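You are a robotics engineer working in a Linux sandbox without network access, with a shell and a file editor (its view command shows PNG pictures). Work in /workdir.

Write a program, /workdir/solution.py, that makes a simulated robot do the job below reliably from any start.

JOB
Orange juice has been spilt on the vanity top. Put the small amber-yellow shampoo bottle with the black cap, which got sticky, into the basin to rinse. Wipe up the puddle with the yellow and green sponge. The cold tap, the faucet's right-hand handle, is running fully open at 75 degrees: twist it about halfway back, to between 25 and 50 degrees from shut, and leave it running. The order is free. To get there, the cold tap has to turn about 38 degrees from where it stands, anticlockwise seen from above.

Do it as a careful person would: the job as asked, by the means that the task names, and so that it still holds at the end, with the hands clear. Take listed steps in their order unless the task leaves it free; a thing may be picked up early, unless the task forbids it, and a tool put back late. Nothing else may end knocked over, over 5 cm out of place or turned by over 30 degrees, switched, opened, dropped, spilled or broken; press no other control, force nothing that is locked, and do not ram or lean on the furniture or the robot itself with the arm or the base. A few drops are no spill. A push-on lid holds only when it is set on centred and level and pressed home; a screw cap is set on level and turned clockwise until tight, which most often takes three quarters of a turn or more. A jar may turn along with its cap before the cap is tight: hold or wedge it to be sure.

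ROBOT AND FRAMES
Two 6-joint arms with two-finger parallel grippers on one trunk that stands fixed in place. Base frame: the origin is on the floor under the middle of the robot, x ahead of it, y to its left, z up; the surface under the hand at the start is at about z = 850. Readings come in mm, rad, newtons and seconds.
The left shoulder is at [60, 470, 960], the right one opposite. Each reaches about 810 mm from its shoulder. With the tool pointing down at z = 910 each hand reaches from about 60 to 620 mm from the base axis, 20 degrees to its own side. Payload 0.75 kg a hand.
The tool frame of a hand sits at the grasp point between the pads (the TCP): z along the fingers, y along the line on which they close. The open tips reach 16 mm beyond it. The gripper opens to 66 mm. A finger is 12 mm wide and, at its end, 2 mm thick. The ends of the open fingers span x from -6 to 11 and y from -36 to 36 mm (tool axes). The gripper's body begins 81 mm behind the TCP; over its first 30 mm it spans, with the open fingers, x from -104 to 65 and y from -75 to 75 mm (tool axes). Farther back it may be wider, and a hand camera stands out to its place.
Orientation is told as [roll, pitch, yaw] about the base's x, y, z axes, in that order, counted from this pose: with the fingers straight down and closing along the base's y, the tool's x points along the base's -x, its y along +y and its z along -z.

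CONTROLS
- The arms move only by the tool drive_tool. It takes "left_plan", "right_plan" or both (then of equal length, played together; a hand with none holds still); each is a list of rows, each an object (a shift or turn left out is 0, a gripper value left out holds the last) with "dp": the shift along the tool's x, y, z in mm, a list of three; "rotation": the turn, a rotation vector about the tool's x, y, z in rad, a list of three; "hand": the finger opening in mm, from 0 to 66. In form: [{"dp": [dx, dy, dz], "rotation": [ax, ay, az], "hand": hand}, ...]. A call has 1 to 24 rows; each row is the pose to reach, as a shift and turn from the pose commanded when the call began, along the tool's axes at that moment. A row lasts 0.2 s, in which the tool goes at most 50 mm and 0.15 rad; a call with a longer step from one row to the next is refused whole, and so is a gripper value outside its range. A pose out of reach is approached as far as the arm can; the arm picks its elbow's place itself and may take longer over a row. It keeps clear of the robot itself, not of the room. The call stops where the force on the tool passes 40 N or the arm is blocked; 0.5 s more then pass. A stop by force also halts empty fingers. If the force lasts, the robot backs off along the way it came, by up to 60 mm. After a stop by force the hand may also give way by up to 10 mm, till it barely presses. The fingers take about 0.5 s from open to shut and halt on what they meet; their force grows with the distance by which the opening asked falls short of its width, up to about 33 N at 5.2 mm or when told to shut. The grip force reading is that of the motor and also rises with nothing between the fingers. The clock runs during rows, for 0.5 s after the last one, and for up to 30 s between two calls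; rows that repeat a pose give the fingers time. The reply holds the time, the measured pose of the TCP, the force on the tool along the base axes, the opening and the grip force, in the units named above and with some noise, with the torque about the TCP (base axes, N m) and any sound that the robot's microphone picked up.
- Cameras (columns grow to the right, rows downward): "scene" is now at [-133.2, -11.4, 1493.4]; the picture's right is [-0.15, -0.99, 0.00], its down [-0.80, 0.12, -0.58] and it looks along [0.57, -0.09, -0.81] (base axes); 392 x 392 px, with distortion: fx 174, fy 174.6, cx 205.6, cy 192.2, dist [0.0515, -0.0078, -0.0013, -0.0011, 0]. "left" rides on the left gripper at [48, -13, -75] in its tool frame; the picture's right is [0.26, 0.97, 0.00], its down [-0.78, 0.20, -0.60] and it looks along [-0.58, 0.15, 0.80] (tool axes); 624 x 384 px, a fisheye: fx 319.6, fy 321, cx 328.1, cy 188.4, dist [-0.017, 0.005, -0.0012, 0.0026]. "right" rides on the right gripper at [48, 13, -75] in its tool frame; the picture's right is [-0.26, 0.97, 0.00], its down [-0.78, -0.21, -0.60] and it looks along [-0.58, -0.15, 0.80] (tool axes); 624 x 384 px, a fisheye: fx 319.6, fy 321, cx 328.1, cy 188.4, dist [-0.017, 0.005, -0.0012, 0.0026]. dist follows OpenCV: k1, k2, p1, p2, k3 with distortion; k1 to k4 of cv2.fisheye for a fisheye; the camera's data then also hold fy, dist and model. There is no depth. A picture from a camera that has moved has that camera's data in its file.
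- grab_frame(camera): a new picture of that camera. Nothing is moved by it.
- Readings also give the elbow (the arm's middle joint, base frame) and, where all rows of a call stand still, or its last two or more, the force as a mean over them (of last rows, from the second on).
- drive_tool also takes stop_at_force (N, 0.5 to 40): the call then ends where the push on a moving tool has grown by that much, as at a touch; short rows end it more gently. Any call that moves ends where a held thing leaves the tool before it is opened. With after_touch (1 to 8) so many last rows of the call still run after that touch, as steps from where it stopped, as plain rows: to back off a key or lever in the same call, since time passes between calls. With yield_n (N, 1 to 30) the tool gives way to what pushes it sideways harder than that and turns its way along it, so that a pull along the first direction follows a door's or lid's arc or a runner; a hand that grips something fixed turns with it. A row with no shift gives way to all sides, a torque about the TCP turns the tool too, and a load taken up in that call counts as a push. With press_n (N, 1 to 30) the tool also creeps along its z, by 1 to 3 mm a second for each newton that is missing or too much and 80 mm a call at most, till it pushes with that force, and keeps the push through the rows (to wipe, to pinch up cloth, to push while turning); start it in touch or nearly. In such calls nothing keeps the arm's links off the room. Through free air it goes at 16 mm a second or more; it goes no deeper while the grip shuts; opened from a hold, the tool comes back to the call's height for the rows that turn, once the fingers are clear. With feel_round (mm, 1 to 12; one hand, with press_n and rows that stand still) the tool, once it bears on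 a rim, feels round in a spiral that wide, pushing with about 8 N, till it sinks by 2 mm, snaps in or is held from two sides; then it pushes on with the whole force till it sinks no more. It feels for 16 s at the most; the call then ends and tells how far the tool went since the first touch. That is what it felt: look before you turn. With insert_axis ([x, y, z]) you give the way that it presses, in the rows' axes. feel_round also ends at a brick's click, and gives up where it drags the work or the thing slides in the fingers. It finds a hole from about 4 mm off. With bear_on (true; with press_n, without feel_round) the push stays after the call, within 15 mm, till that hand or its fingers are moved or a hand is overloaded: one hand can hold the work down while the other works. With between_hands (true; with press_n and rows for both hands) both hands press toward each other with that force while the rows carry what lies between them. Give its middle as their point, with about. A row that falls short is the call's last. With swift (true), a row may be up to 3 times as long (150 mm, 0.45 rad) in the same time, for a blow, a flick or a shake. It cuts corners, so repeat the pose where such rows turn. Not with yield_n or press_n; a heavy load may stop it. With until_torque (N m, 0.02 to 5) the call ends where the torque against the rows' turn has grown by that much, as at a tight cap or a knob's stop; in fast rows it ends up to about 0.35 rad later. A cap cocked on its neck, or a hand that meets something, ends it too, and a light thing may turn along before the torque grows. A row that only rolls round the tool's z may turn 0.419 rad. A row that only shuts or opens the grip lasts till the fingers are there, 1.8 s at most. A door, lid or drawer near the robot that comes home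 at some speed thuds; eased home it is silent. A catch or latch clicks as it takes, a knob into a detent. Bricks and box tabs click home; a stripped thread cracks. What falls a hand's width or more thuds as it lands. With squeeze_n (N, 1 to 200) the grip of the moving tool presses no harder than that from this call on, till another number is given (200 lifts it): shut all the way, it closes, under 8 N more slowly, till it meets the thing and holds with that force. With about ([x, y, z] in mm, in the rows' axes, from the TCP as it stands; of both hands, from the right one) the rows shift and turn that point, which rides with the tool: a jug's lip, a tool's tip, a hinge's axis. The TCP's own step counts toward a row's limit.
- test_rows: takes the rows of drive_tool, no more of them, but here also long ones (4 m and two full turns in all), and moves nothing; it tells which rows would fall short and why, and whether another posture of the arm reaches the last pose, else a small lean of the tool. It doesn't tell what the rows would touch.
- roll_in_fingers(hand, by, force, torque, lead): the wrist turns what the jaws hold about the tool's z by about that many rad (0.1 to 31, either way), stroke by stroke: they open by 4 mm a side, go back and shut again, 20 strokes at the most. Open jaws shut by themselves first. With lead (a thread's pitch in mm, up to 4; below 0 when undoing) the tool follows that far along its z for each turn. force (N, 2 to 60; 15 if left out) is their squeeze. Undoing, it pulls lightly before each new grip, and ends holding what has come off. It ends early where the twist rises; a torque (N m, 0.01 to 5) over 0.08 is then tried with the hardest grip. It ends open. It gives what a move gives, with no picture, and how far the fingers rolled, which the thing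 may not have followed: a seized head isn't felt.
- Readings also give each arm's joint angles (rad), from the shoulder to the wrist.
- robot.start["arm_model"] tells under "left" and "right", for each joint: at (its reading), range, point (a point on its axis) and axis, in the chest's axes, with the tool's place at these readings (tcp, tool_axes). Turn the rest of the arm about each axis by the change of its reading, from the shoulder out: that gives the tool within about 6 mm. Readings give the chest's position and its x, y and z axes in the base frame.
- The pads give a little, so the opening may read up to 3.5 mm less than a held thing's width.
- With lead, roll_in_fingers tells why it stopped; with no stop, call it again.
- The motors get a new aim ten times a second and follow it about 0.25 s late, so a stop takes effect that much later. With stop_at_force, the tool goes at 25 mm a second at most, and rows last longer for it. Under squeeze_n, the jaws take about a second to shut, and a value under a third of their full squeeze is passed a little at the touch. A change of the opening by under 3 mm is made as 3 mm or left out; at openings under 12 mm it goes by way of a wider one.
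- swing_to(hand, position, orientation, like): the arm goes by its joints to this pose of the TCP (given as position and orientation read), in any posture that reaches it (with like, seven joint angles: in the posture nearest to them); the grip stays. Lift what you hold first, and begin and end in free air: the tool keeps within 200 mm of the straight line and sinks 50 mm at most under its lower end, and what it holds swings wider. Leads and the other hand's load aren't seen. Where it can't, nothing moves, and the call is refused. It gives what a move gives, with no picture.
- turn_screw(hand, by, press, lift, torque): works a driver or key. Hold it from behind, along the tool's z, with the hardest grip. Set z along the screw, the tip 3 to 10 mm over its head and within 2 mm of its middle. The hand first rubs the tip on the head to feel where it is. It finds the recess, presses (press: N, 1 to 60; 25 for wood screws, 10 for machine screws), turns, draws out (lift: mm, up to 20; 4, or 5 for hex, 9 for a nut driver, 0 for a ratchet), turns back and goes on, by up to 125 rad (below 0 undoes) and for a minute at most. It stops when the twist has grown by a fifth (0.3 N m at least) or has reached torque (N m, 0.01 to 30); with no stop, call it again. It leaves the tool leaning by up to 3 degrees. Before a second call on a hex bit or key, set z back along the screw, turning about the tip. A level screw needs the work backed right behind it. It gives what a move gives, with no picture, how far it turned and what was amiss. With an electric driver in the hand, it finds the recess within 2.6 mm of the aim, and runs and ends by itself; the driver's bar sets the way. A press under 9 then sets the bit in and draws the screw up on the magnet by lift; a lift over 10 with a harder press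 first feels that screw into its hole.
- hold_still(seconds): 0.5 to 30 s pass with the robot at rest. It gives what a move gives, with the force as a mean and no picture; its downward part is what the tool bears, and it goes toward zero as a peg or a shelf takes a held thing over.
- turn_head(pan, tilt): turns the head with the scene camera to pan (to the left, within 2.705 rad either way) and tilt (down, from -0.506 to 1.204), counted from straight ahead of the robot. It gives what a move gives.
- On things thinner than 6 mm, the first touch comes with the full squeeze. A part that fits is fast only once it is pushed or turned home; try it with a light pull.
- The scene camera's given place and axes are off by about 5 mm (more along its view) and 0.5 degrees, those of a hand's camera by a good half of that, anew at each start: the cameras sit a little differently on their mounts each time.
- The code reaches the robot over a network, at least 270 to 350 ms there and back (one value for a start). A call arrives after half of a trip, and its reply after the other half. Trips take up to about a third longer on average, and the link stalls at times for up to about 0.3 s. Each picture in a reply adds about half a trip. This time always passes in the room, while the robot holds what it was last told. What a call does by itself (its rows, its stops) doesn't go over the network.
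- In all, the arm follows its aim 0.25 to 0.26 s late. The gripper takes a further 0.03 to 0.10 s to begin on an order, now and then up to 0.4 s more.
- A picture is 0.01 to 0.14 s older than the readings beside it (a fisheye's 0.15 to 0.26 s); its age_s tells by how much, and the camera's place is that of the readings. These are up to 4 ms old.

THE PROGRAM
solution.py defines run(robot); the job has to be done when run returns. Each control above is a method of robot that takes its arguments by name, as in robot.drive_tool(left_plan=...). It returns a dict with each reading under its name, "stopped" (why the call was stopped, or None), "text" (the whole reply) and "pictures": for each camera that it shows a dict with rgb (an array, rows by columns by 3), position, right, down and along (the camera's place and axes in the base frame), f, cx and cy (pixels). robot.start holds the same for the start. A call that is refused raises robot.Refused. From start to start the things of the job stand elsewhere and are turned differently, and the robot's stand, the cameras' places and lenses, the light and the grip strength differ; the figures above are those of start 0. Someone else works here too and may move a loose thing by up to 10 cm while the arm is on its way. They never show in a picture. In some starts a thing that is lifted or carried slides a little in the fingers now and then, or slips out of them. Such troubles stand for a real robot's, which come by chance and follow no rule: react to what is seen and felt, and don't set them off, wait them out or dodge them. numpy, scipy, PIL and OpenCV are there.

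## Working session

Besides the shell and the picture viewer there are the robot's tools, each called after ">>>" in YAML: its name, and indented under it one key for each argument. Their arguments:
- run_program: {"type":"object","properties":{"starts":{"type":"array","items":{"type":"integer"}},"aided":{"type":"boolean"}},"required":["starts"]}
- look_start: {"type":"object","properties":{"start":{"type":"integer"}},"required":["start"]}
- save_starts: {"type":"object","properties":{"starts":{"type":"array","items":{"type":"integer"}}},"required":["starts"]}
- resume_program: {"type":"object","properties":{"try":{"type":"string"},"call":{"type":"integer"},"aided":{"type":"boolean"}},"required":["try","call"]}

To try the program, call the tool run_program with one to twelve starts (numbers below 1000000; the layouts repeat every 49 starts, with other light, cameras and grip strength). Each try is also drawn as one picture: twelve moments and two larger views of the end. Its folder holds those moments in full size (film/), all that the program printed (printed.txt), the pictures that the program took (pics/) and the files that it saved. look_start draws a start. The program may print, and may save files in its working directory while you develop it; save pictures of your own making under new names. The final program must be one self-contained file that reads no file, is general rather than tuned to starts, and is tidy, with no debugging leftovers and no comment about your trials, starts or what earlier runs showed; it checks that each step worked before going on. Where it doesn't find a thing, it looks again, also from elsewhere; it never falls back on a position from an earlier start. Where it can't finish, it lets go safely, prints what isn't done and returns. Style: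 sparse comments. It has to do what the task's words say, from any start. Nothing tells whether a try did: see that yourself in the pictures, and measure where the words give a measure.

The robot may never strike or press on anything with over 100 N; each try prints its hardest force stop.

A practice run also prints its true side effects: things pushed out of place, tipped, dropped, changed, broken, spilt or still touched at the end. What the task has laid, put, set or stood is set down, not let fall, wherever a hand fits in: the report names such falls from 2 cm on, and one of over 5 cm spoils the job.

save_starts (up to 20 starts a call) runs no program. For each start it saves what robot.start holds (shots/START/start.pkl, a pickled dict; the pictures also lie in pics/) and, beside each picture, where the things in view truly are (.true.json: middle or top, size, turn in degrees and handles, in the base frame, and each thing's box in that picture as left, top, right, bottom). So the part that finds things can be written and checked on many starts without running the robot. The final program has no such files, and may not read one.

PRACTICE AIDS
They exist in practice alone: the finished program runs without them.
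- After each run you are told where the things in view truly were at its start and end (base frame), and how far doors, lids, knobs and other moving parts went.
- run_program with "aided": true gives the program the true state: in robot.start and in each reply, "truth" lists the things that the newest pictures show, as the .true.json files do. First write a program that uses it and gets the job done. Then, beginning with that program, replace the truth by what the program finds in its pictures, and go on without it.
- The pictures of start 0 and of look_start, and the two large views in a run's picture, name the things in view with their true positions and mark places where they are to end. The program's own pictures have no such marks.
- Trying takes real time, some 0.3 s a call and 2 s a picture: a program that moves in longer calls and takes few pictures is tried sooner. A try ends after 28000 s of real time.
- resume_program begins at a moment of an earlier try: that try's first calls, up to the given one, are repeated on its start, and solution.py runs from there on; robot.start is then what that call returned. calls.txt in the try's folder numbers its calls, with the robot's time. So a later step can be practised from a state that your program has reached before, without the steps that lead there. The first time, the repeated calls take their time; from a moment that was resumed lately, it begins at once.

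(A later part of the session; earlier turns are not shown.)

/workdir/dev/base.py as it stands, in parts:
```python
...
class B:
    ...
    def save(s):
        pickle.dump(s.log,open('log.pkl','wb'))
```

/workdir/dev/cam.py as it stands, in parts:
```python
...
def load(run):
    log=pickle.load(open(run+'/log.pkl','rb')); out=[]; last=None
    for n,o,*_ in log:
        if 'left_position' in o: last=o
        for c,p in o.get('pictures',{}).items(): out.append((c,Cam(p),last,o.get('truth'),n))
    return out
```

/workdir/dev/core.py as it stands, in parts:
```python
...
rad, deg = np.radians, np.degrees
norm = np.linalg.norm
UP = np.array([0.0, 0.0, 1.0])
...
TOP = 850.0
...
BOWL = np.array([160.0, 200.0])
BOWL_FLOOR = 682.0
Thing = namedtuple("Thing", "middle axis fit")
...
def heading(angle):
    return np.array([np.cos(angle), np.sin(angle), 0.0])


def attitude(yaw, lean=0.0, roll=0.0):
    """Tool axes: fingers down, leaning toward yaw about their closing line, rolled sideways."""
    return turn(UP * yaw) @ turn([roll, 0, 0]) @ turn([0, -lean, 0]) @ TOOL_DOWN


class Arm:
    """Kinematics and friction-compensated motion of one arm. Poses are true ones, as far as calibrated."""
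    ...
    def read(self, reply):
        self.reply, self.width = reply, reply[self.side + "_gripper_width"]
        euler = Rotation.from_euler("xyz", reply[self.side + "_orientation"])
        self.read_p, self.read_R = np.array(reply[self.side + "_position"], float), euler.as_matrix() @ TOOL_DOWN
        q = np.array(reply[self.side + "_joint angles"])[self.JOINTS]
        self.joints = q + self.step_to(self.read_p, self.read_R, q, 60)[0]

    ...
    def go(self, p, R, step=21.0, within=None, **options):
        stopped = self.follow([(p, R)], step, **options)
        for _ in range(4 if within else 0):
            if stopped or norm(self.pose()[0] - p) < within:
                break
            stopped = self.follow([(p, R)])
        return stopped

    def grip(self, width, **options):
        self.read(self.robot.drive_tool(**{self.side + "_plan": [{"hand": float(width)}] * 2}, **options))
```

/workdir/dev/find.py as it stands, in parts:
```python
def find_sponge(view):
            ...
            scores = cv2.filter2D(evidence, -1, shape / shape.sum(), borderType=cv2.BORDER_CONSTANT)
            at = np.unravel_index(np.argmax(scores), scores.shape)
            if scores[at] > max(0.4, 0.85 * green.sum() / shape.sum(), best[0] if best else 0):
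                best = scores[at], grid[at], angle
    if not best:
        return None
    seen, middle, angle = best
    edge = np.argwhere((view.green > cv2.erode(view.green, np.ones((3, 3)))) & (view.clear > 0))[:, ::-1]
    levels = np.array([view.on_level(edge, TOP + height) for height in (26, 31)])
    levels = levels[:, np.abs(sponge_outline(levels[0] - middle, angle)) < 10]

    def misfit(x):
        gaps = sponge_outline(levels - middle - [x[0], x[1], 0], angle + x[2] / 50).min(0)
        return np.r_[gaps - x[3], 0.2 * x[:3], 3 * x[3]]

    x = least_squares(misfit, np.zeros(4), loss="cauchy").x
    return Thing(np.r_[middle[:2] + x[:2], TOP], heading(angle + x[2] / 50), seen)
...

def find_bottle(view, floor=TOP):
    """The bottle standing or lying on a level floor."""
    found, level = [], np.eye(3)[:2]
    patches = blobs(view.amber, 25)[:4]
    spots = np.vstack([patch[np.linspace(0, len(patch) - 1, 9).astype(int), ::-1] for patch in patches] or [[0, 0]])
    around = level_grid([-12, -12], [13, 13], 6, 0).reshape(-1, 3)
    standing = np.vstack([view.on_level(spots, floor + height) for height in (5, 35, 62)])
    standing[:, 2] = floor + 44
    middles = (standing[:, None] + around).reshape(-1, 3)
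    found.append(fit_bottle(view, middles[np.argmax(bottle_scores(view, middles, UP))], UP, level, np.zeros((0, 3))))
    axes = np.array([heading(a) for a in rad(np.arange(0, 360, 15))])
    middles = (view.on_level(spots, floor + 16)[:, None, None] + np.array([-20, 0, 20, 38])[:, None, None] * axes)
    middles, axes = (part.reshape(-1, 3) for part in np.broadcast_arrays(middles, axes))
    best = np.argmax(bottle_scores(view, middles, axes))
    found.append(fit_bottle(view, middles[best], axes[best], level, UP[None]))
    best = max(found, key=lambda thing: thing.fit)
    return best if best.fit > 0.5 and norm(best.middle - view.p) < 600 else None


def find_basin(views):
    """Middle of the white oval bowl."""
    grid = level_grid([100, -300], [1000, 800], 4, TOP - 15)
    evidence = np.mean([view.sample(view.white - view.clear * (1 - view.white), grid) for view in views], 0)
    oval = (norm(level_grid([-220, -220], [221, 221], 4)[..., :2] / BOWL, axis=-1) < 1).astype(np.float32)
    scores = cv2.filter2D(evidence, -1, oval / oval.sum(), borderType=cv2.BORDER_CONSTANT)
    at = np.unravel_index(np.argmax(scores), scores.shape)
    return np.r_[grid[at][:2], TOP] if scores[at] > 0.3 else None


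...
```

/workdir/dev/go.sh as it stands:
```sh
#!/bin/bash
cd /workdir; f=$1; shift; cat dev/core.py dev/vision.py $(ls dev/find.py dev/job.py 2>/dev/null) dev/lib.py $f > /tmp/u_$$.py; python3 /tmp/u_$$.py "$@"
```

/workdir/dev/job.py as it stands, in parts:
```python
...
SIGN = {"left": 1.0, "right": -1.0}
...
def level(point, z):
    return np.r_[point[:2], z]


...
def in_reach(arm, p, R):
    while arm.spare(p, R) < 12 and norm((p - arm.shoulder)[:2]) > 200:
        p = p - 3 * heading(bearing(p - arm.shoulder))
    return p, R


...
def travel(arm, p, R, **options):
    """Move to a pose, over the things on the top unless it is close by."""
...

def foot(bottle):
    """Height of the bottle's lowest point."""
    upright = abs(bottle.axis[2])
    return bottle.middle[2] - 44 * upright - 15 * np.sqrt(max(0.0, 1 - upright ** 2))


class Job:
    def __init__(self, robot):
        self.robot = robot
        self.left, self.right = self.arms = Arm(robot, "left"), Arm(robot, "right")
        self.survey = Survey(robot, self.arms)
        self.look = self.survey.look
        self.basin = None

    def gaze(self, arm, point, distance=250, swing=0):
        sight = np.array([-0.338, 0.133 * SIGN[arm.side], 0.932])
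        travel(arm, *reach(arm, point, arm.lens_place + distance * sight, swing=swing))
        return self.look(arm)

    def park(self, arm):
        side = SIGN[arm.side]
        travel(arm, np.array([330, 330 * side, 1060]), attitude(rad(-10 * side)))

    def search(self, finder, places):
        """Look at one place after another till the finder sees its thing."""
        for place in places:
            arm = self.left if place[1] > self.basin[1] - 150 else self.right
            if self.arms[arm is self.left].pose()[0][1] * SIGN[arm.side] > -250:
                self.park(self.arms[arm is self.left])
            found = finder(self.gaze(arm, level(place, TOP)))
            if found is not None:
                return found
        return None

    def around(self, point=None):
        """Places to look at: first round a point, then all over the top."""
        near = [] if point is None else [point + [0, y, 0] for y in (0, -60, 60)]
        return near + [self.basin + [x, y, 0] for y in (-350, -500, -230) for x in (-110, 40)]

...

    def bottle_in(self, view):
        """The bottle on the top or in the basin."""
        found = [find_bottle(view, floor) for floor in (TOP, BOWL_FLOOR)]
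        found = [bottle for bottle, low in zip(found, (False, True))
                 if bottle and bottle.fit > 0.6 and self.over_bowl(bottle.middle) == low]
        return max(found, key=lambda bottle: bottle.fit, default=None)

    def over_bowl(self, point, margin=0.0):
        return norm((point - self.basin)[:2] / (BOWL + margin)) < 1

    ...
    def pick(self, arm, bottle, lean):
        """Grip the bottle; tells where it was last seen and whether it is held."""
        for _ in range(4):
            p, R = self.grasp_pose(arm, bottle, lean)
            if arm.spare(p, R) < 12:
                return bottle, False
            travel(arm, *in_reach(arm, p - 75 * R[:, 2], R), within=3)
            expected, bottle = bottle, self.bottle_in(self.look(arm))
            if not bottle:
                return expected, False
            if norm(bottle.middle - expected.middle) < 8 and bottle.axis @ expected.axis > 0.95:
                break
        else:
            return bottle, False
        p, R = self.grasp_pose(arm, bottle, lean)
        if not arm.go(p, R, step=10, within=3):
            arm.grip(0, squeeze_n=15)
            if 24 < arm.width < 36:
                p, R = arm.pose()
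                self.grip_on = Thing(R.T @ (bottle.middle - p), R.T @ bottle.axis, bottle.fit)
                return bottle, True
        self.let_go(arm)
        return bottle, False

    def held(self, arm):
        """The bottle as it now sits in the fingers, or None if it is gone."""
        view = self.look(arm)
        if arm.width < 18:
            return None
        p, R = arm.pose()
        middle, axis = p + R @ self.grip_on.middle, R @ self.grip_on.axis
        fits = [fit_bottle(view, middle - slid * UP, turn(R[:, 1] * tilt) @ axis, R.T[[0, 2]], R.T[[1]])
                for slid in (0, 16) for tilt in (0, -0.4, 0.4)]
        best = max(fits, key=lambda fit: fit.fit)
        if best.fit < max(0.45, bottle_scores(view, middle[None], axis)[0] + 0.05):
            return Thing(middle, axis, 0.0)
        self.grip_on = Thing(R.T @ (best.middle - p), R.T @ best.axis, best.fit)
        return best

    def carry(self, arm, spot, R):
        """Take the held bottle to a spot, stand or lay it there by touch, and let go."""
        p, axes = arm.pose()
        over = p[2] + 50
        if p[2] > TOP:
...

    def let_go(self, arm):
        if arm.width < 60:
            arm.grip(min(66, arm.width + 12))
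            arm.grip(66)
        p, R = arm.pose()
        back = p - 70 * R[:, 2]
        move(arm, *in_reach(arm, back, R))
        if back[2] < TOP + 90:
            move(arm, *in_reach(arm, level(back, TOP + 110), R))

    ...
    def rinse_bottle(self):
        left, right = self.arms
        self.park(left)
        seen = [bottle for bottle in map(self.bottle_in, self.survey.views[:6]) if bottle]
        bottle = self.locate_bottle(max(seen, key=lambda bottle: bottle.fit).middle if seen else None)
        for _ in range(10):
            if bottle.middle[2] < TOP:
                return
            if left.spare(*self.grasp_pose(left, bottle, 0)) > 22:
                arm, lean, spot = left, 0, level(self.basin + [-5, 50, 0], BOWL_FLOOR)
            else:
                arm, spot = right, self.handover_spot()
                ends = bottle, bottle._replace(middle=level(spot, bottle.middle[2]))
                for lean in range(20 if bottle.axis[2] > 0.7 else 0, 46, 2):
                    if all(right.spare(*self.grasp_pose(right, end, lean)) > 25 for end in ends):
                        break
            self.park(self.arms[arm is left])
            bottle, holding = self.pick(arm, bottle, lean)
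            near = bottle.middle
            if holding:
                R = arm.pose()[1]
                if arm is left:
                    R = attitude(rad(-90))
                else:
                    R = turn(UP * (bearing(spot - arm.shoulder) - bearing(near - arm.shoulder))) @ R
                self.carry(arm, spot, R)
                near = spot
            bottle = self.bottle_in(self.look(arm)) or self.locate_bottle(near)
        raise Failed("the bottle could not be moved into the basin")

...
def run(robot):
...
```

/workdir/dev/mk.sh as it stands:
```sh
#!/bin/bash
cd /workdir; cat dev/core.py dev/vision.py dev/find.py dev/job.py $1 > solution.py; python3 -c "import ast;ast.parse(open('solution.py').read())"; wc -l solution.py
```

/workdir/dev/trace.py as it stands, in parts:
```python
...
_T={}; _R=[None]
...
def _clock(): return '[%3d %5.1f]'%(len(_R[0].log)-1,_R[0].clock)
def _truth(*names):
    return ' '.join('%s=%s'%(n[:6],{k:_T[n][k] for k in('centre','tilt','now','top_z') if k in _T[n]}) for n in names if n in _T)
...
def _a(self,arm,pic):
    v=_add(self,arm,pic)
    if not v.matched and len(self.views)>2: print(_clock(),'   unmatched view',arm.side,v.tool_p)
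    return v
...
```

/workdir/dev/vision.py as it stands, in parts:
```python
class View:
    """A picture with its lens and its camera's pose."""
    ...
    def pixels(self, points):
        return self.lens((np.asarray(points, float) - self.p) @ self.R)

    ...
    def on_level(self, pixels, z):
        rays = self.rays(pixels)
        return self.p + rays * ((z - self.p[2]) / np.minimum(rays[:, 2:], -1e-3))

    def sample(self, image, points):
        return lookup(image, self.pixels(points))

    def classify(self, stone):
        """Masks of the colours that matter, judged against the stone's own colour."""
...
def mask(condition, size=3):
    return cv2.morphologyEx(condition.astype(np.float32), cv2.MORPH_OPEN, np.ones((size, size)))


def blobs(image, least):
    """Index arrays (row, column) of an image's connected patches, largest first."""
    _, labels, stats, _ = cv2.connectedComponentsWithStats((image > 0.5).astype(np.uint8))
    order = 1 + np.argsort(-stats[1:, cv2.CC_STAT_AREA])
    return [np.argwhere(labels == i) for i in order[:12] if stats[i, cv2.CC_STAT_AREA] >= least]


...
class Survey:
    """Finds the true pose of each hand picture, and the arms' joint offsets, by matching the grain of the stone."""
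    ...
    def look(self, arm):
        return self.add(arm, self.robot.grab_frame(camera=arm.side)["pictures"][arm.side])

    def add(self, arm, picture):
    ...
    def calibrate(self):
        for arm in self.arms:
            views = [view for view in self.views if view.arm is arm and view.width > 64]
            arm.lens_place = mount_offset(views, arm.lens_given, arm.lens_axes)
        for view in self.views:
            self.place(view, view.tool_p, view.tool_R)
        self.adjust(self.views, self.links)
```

View /workdir/runs/018_start0/film.png

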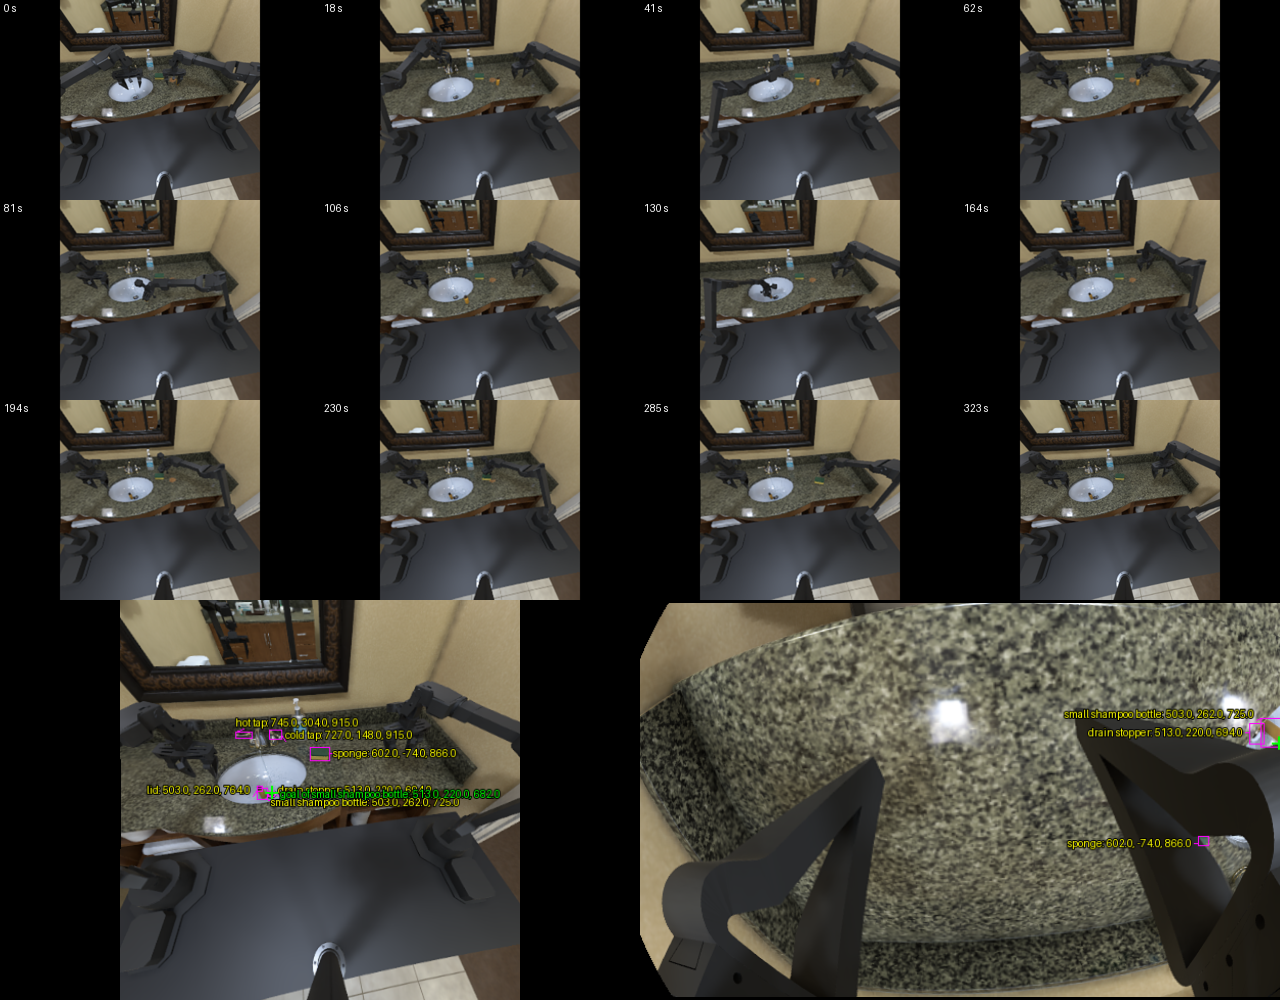

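```bash
cd /workdir; cat > dev/lib.py <<'E'
import pickle, numpy as np, json, time, sys, os
from PIL import Image
np.set_printoptions(precision=1,suppress=True,linewidth=220)
class Fake:
    def __init__(s,st): s.start=st
def replay(run,upto=None,calib=6):
    log=pickle.load(open(run+'/log.pkl','rb')); r=Fake(log[0][1])
    A={h:Arm(r,h) for h in('left','right')}; S=Survey(r,list(A.values())); T={}
    for i,(n,o,*k) in enumerate(log[:upto]):
        for t in o.get('truth',[]): T[t['name']]=t
        if i==0:
            for v in S.views: v.call=0; v.T=dict(T)
            continue
        if 'left_position' in o:
            for a in A.values(): a.read(o)
        for c,p in o.get('pictures',{}).items():
            if c in A:
                v=S.add(A[c],p); v.call=i; v.T=dict(T); v.stone=A[c].stone
                if len(S.views)==calib: S.calibrate()
    return S,A,log
def views(run):
    f='/tmp/v_'+run.replace('/','_')+'.pkl'
    if not os.path.exists(f):
        S,A,log=replay('runs/'+run); out={}
        for v in S.views:
            d={k:x for k,x in v.__dict__.items() if k in('rgb','gray','p','R','K','dist','fisheye','tool_p','tool_R','width','call','T','matched')}
            d['side']=v.arm.side; d['stone']=getattr(v,'stone',v.arm.stone); out.setdefault(v.call,[]).append(d)
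        pickle.dump(out,open(f,'wb'))
    V={}
    for c,ds in pickle.load(open(f,'rb')).items():
        for j,d in enumerate(ds):
            v=View.__new__(View); v.__dict__.update(d); v.classify(v.stone); V[c-j]=v
    return V
def draw_bottle(im,v,b,col=(0,255,255)):
    if b:
        e1=np.cross(b.axis,[.3,.5,.1]); e1/=norm(e1); e2=np.cross(b.axis,e1); a=np.linspace(0,6.283,20)[:,None]
        for h,r in((0,16),(66,16),(89,12)): cv2.polylines(im,[v.pixels(b.middle+(h-44)*b.axis+r*(np.cos(a)*e1+np.sin(a)*e2)).round().astype(np.int32)],False,col)
    return im
def sheet(tiles,cols,f='/tmp/m.png'):
    tiles=list(tiles)+[np.zeros_like(tiles[0])]*(-len(tiles)%cols)
    Image.fromarray(np.vstack([np.hstack(tiles[i:i+cols]) for i in range(0,len(tiles),cols)])).save(f)
E
cat > dev/u19.py <<'E'
V=views(sys.argv[1]); tiles=[]
for c in map(int,sys.argv[2:]):
    v=V[c]; tiles+= [v.rgb[::-1,::-1][60:,100:520],(np.stack([v.amber,v.body,v.cap],-1)*255).astype(np.uint8)[::-1,::-1][60:,100:520]]
    print(c,v.stone,[find_bottle(v,f) for f in (TOP,BOWL_FLOOR)])
sheet(tiles,4)
E
dev/go.sh dev/u19.py 018_start0 45 47 50 55 77 79 82 86 91 114; sed -n '/^\[ 91/,/^\[115/p' runs/018_start0/printed.txt | cut -c1-150
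```

```text
45 [0.  0.2 4.5] [None, None]
47 [0.  0.2 4.6] [Thing(middle=array([361.1, 155.6, 866. ]), axis=array([-0.7,  0.7,  0. ]), fit=np.float32(0.50157756)), None]
50 [0.  0.2 4.6] [None, None]
55 [0.  0.2 4.6] [Thing(middle=array([313. ,  78.6, 894. ]), axis=array([0., 0., 1.]), fit=np.float32(0.7748787)), None]
77 [-0.   0.1  4.9] [None, None]
79 [0.  0.1 4.7] [Thing(middle=array([562. , 238.1, 866. ]), axis=array([-0.6, -0.8,  0. ]), fit=np.float32(0.54810965)), Thing(middle=array([575.3, 148.6, 698. ]), axis=array([-0.1, -1. ,  0. ]), fit=np.float32(0.5132164))]
82 [0.  0.1 4.7] [None, None]
86 [0.  0.1 4.7] [None, None]
91 [-0.   0.1  4.7] [None, None]
114 [-0.   0.1  4.7] [None, None]
[ 91 140.8] bottle_in (view(m1 p[498.7 268.4 961. ] res[-0.1 -0.9 -0. ])) -> None small ={'centre': [503.0, 262.0, 725.0], 'tilt': 0}
[ 93 145.6] bottle_in (view(m1 p[ 459.2  264.7 1011.9] res[0.3 0.  0. ])) -> None small ={'centre': [503.0, 262.0, 725.0], 'tilt': 0}
[ 95 147.8] bottle_in (view(m1 p[ 458.1  209.9 1012.8] res[ 0.2  0.2 -0. ])) -> None small ={'centre': [503.0, 262.0, 725.0], 'tilt': 0}
[ 97 150.6] bottle_in (view(m1 p[ 462.6  320.8 1010.1] res[ 0.4  0.1 -0. ])) -> None small ={'centre': [503.0, 262.0, 725.0], 'tilt': 0}
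[ 99 154.2] bottle_in (view(m1 p[ 361.4 -141.8  999.6] res[ 0.9 -0.2 -0.3])) -> None small ={'centre': [503.0, 262.0, 725.0], 'tilt': 0}
[101 157.3] bottle_in (view(m1 p[ 491.9 -148.2  999.7] res[-0.5 -1.  -2. ])) -> None small ={'centre': [503.0, 262.0, 725.0], 'tilt': 0}
[103 161.0] bottle_in (view(m1 p[ 362.4 -281.5 1009.9] res[ 2.8 -0.3 -0.1])) -> None small ={'centre': [503.0, 262.0, 725.0], 'tilt': 0}
[105 164.2] bottle_in (view(m1 p[ 505.  -278.7 1003.8] res[ 1.4  0.  -2.2])) -> None small ={'centre': [503.0, 262.0, 725.0], 'tilt': 0}
[107 168.7] bottle_in (view(m1 p[ 356.5  -36.8 1007.6] res[-1.2 -2.2 -0.5])) -> None small ={'centre': [503.0, 262.0, 725.0], 'tilt': 0}
[110 173.0] bottle_in (view(m1 p[473.4 -54.1 980. ] res[-1.5 -1.1 -1.2])) -> None small ={'centre': [503.0, 262.0, 725.0], 'tilt': 0}
[114 180.9] bottle_in (view(m1 p[ 463.3  218.8 1010.8] res[-0.   0.2 -0. ])) -> None small ={'centre': [503.0, 262.0, 725.0], 'tilt': 0}
Not done: putting the bottle into the basin: the bottle was not found
[115 184.4]    juice ()
```

View /tmp/m.png

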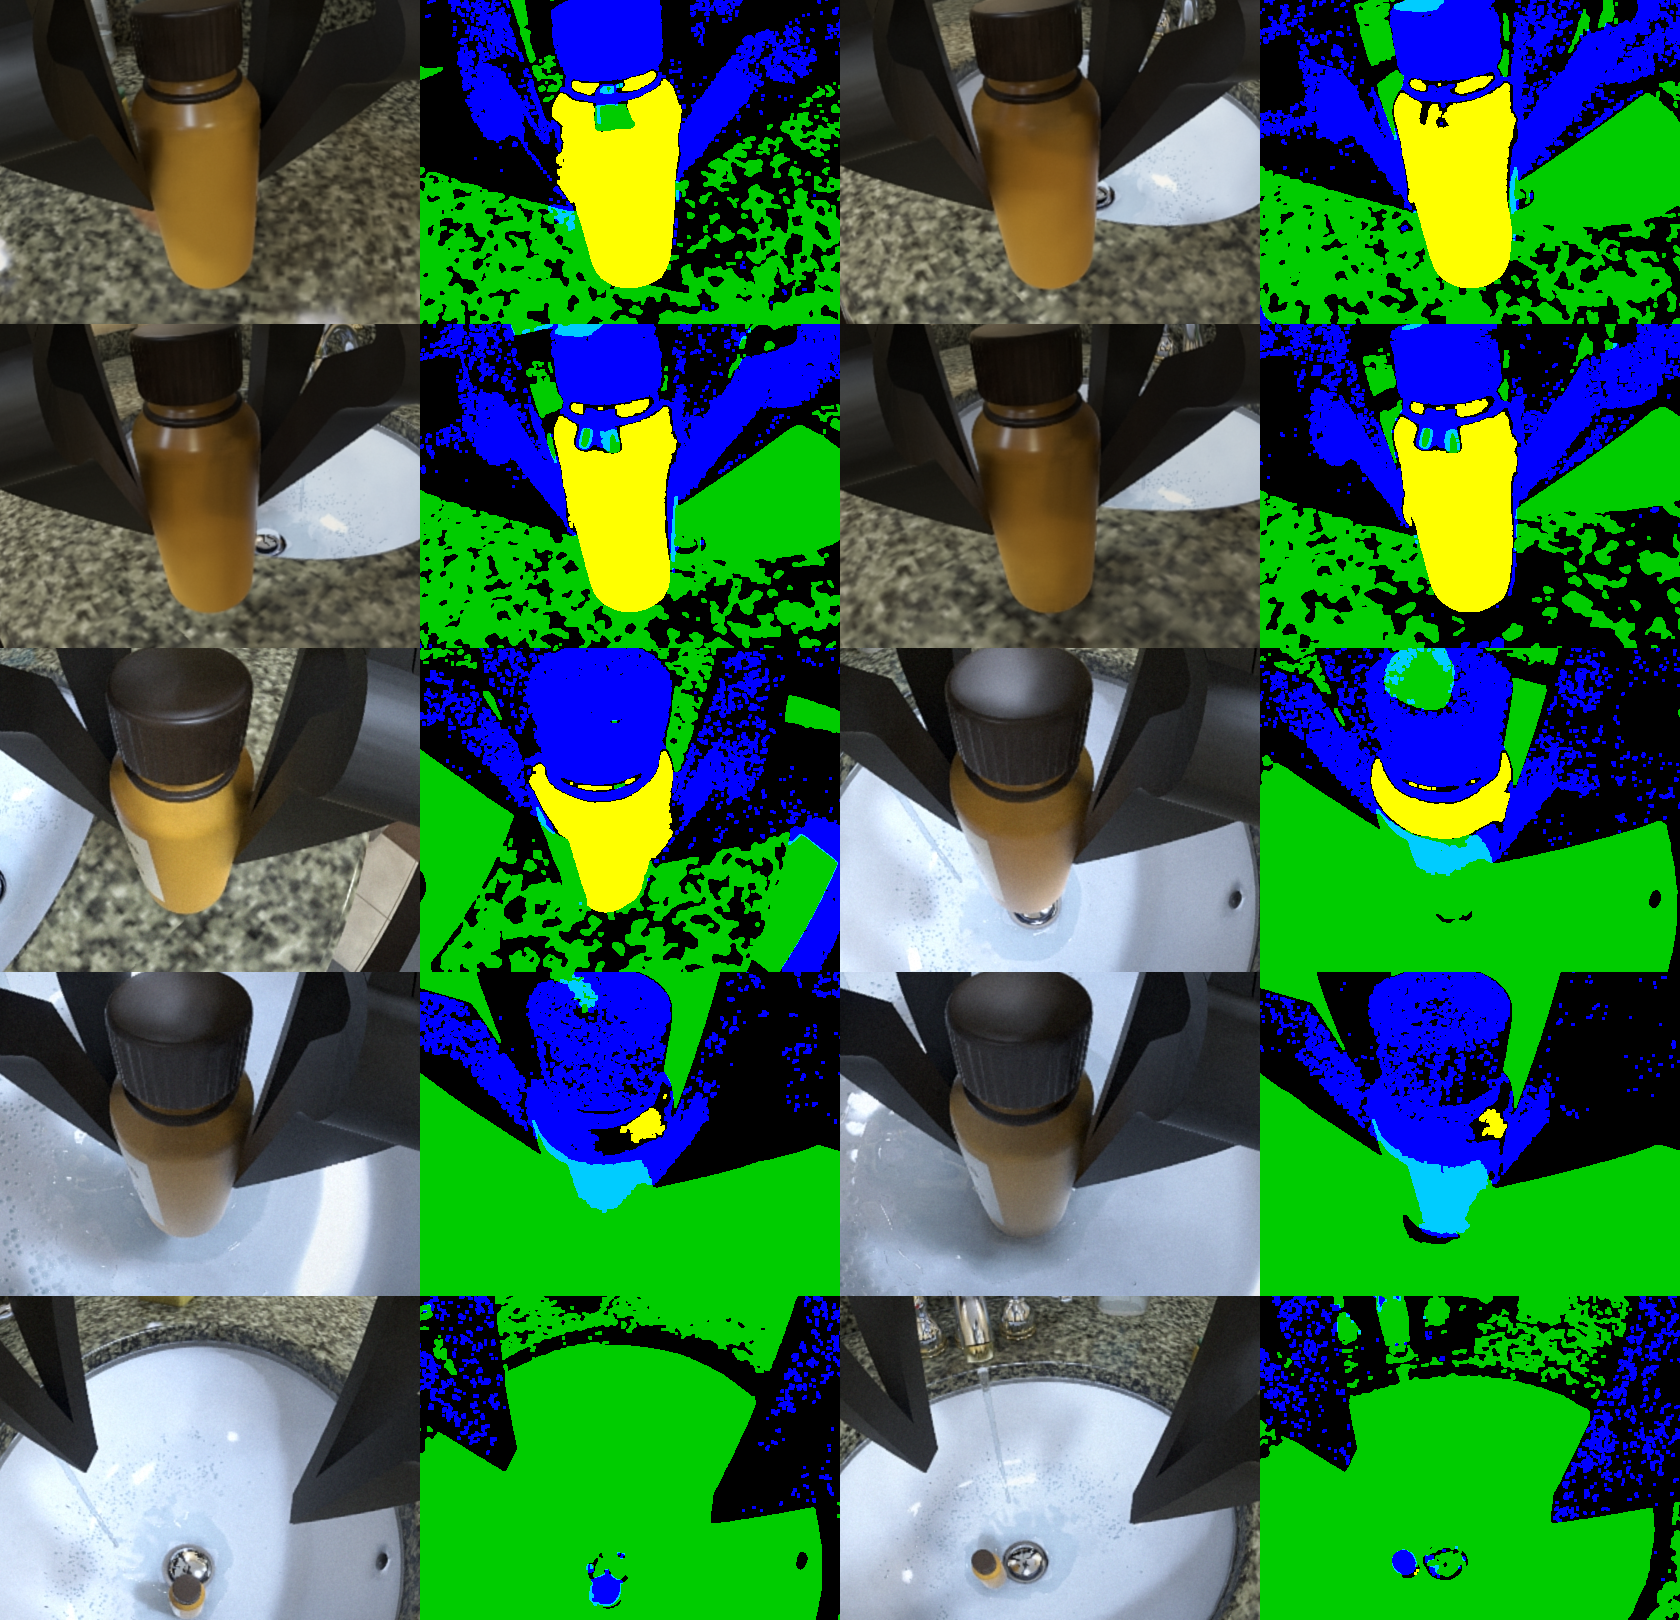

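```bash
cd /workdir; cat > dev/u20.py <<'E'
V=views('018_start0'); tiles=[]
for c in (79,82,86,91,93,95,97,114):
    v=V[c]; s=v.red+v.warm
    tiles+= [v.rgb[::-1,::-1][60:,100:520],np.stack([(s>.1)*255,np.clip(s*200+128,0,255),(v.red>0.08)*255],-1).astype(np.uint8)[::-1,::-1][60:,100:520]]
sheet(tiles,4)
V=views('010_start3')
for c,v in V.items():
    t=v.T.get('small shampoo bottle')
    if t and v.width<50 and c<60: print(c,v.side,v.width,v.tool_R.T@(np.array(t['centre'])-v.tool_p),t['centre'],t['tilt'])
E
dev/go.sh dev/u20.py
```

```text
18 right 30.0 [5.1 1.4 7.2] [361.0, -260.0, 893.0] 0
20 right 30.0 [5.2 1.2 7. ] [362.0, -264.0, 945.0] 0
22 right 29.9 [ 3.3  3.5 10.9] [327.0, 72.0, 937.0] 1
25 right 29.9 [ 2.6  3.9 10.8] [327.0, 73.0, 893.0] 1
38 left 30.0 [ 1.8 -5.2  5.4] [321.0, 69.0, 893.0] 1
40 left 30.0 [ 2.  -5.2  4.8] [322.0, 72.0, 921.0] 1
42 left 29.1 [-6.9 -6.2 36.1] [502.0, 307.0, 894.0] 11
45 left 28.2 [-8.3 -6.1 38.4] [503.0, 306.0, 733.0] 8
47 left 28.2 [-8.3 -6.4 39. ] [498.0, 306.0, 726.0] 9
50 left 45.2 [-10.5 -13.1  40.1] [491.0, 304.0, 725.0] 0
```

View /tmp/m.png

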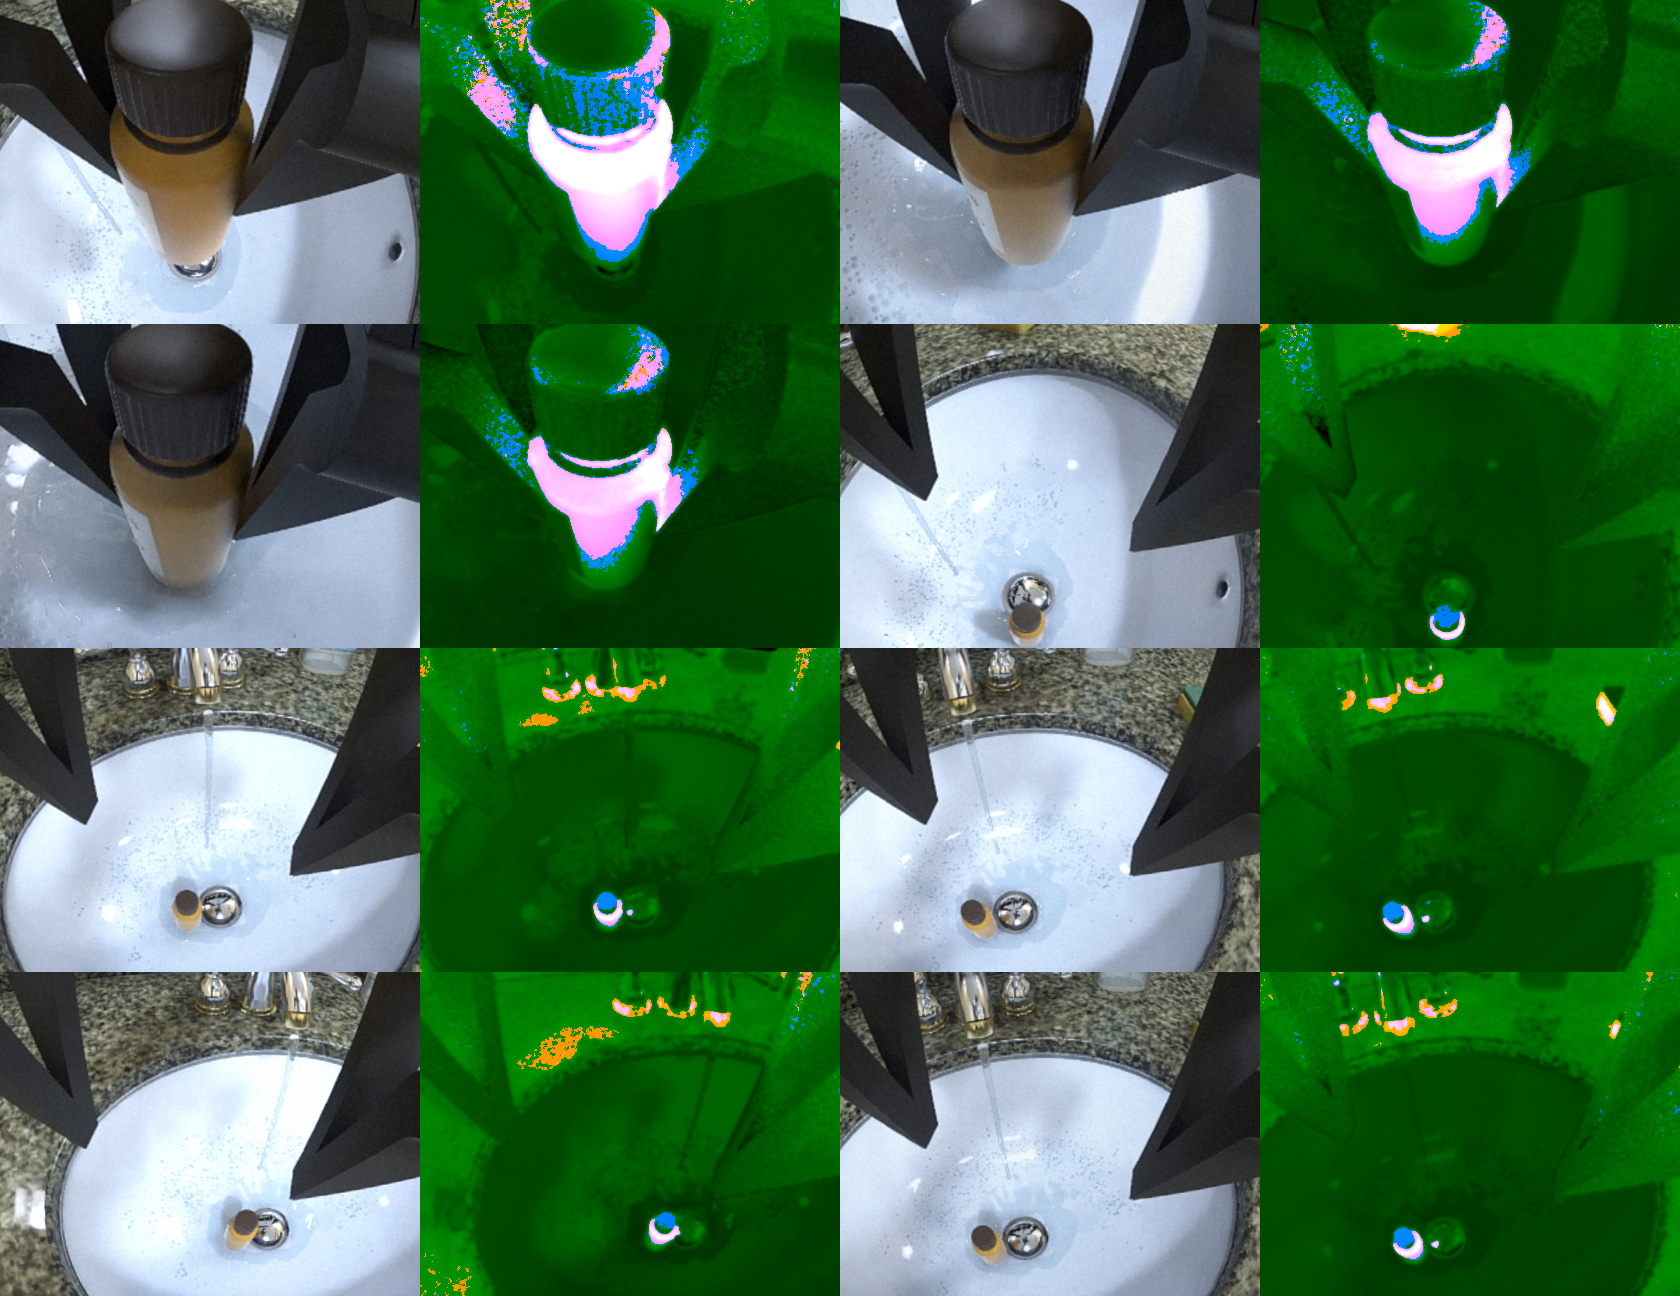

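```bash
cd /workdir; python3 - <<'E'
s=open('dev/find.py').read()
s=s.replace('''def find_bottle(view, floor=TOP):
    """The bottle standing or lying on a level floor."""''','''def find_bottle(view):
    """The bottle standing or lying on the top."""''')
s=s.replace("floor + height","TOP + height").replace("floor + 44","TOP + 44").replace("floor + 16","TOP + 16")
s=s.replace("best.fit > 0.5 and norm","best.fit > 0.6 and norm")
s=s.replace('''def find_basin(views):''','''def find_bottle_in_bowl(view, basin):
    """The bowl's sheen pales the amber, so here the bottle is the warm patch with white all round it."""
    for blob in blobs(mask((view.red + view.warm > -0.05) & (view.red > 0.06)), 80):
        middle = view.on_level(blob.mean(0)[::-1], BOWL_FLOOR + 45)[0]
        ring = middle + 65 * np.array([heading(a) for a in rad(np.arange(0, 360, 15))])
        if norm((middle - basin)[:2] / BOWL) < 0.65 and view.sample(view.white, ring).mean() > 0.4:
            return Thing(middle, UP, 1.0)
    return None


def find_basin(views):''')
open('dev/find.py','w').write(s)

s=open('dev/job.py').read()
a=s.index("    def park(self, arm):"); b=s.index("    def around(self")
s=s[:a]+'''    def park(self, arm):
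        p = np.array([330, 330 * SIGN[arm.side], 1060])
        if norm(arm.pose()[0] - p) > 30:
            travel(arm, p, attitude(rad(-10 * SIGN[arm.side])))

    def make_room_for(self, arm):
        self.park(self.right if arm is self.left else self.left)

    def search(self, finder, places):
        """Look at one place after another till the finder sees its thing."""
        for place in places:
            arm = self.left if place[1] > self.basin[1] - 150 else self.right
            self.make_room_for(arm)
            found = finder(self.gaze(arm, level(place, TOP)))
            if found is not None:
                return found
        return None

'''+s[b:]
a=s.index("    def bottle_in(self, view):"); b=s.index("    def over_bowl(")
s=s[:a]+'''    def bottle_in(self, view):
        bottle = find_bottle(view)
        return bottle if bottle and not self.over_bowl(bottle.middle) else find_bottle_in_bowl(view, self.basin)

'''+s[b:]
a=s.index("        if not arm.go(p, R, step=10, within=3):"); b=s.index("    def let_go(self, arm):")
s=s[:a]+'''        if not arm.go(p, R, step=10, within=3):
            arm.grip(0, squeeze_n=15)
            if 24 < arm.width < 36:
                return bottle, True
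        self.let_go(arm)
        return bottle, False

    def carry(self, arm, bottle, spot, R):
        """Take the held bottle to a spot and lower it till the hand sinks no more."""
        p, axes = arm.pose()
        down = level(spot + R @ axes.T @ (p - bottle.middle), spot[2] + p[2] - TOP)
        route = [(p + 48 * UP, axes), (level(down, p[2] + 48), R), (down + 40 * UP, R)]
        for pose in route:
            for _ in range(3):
                if arm.width < 18 or not arm.go(*in_reach(arm, *pose)):
                    break
            self.look(arm)
        lag = 0.0
        while arm.width > 18 and lag < 12:
            z = arm.pose()[0][2]
            if z < down[2] - 10 or arm.go(level(down, z - 9), R, step=5):
                break
            lag = max(0.0, lag + 7.5 - (z - arm.pose()[0][2]))
            print("   lower", arm.pose()[0] - down, "lag %.1f" % lag, arm.reply[arm.side + "_force"])
        self.look(arm)
        self.let_go(arm)

'''+s[b:]
s=s.replace("self.park(self.arms[arm is left])","self.make_room_for(arm)").replace("self.carry(arm, spot, R)","self.carry(arm, bottle, spot, R)")
a=s.index("def foot(bottle):"); b=s.index("class Job:")
s=s[:a]+s[b:]
open('dev/job.py','w').write(s)
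s=open('dev/trace.py').read()
s='\n'.join(l for l in s.split('\n') if "'held'" not in l)
s=s.replace("    if not v.matched and","    if 18<arm.width<36 and arm.width>26: print(_clock(),'   inhand',arm.side,'w',arm.width,'tool',v.tool_R.T@(np.array(_T[_B]['centre'])-v.tool_p) if _B in _T else '',_truth(_B))\n    if not v.matched and")
open('dev/trace.py','w').write(s)
E
dev/mk.sh dev/trace.py
```

```text
994 solution.py
```

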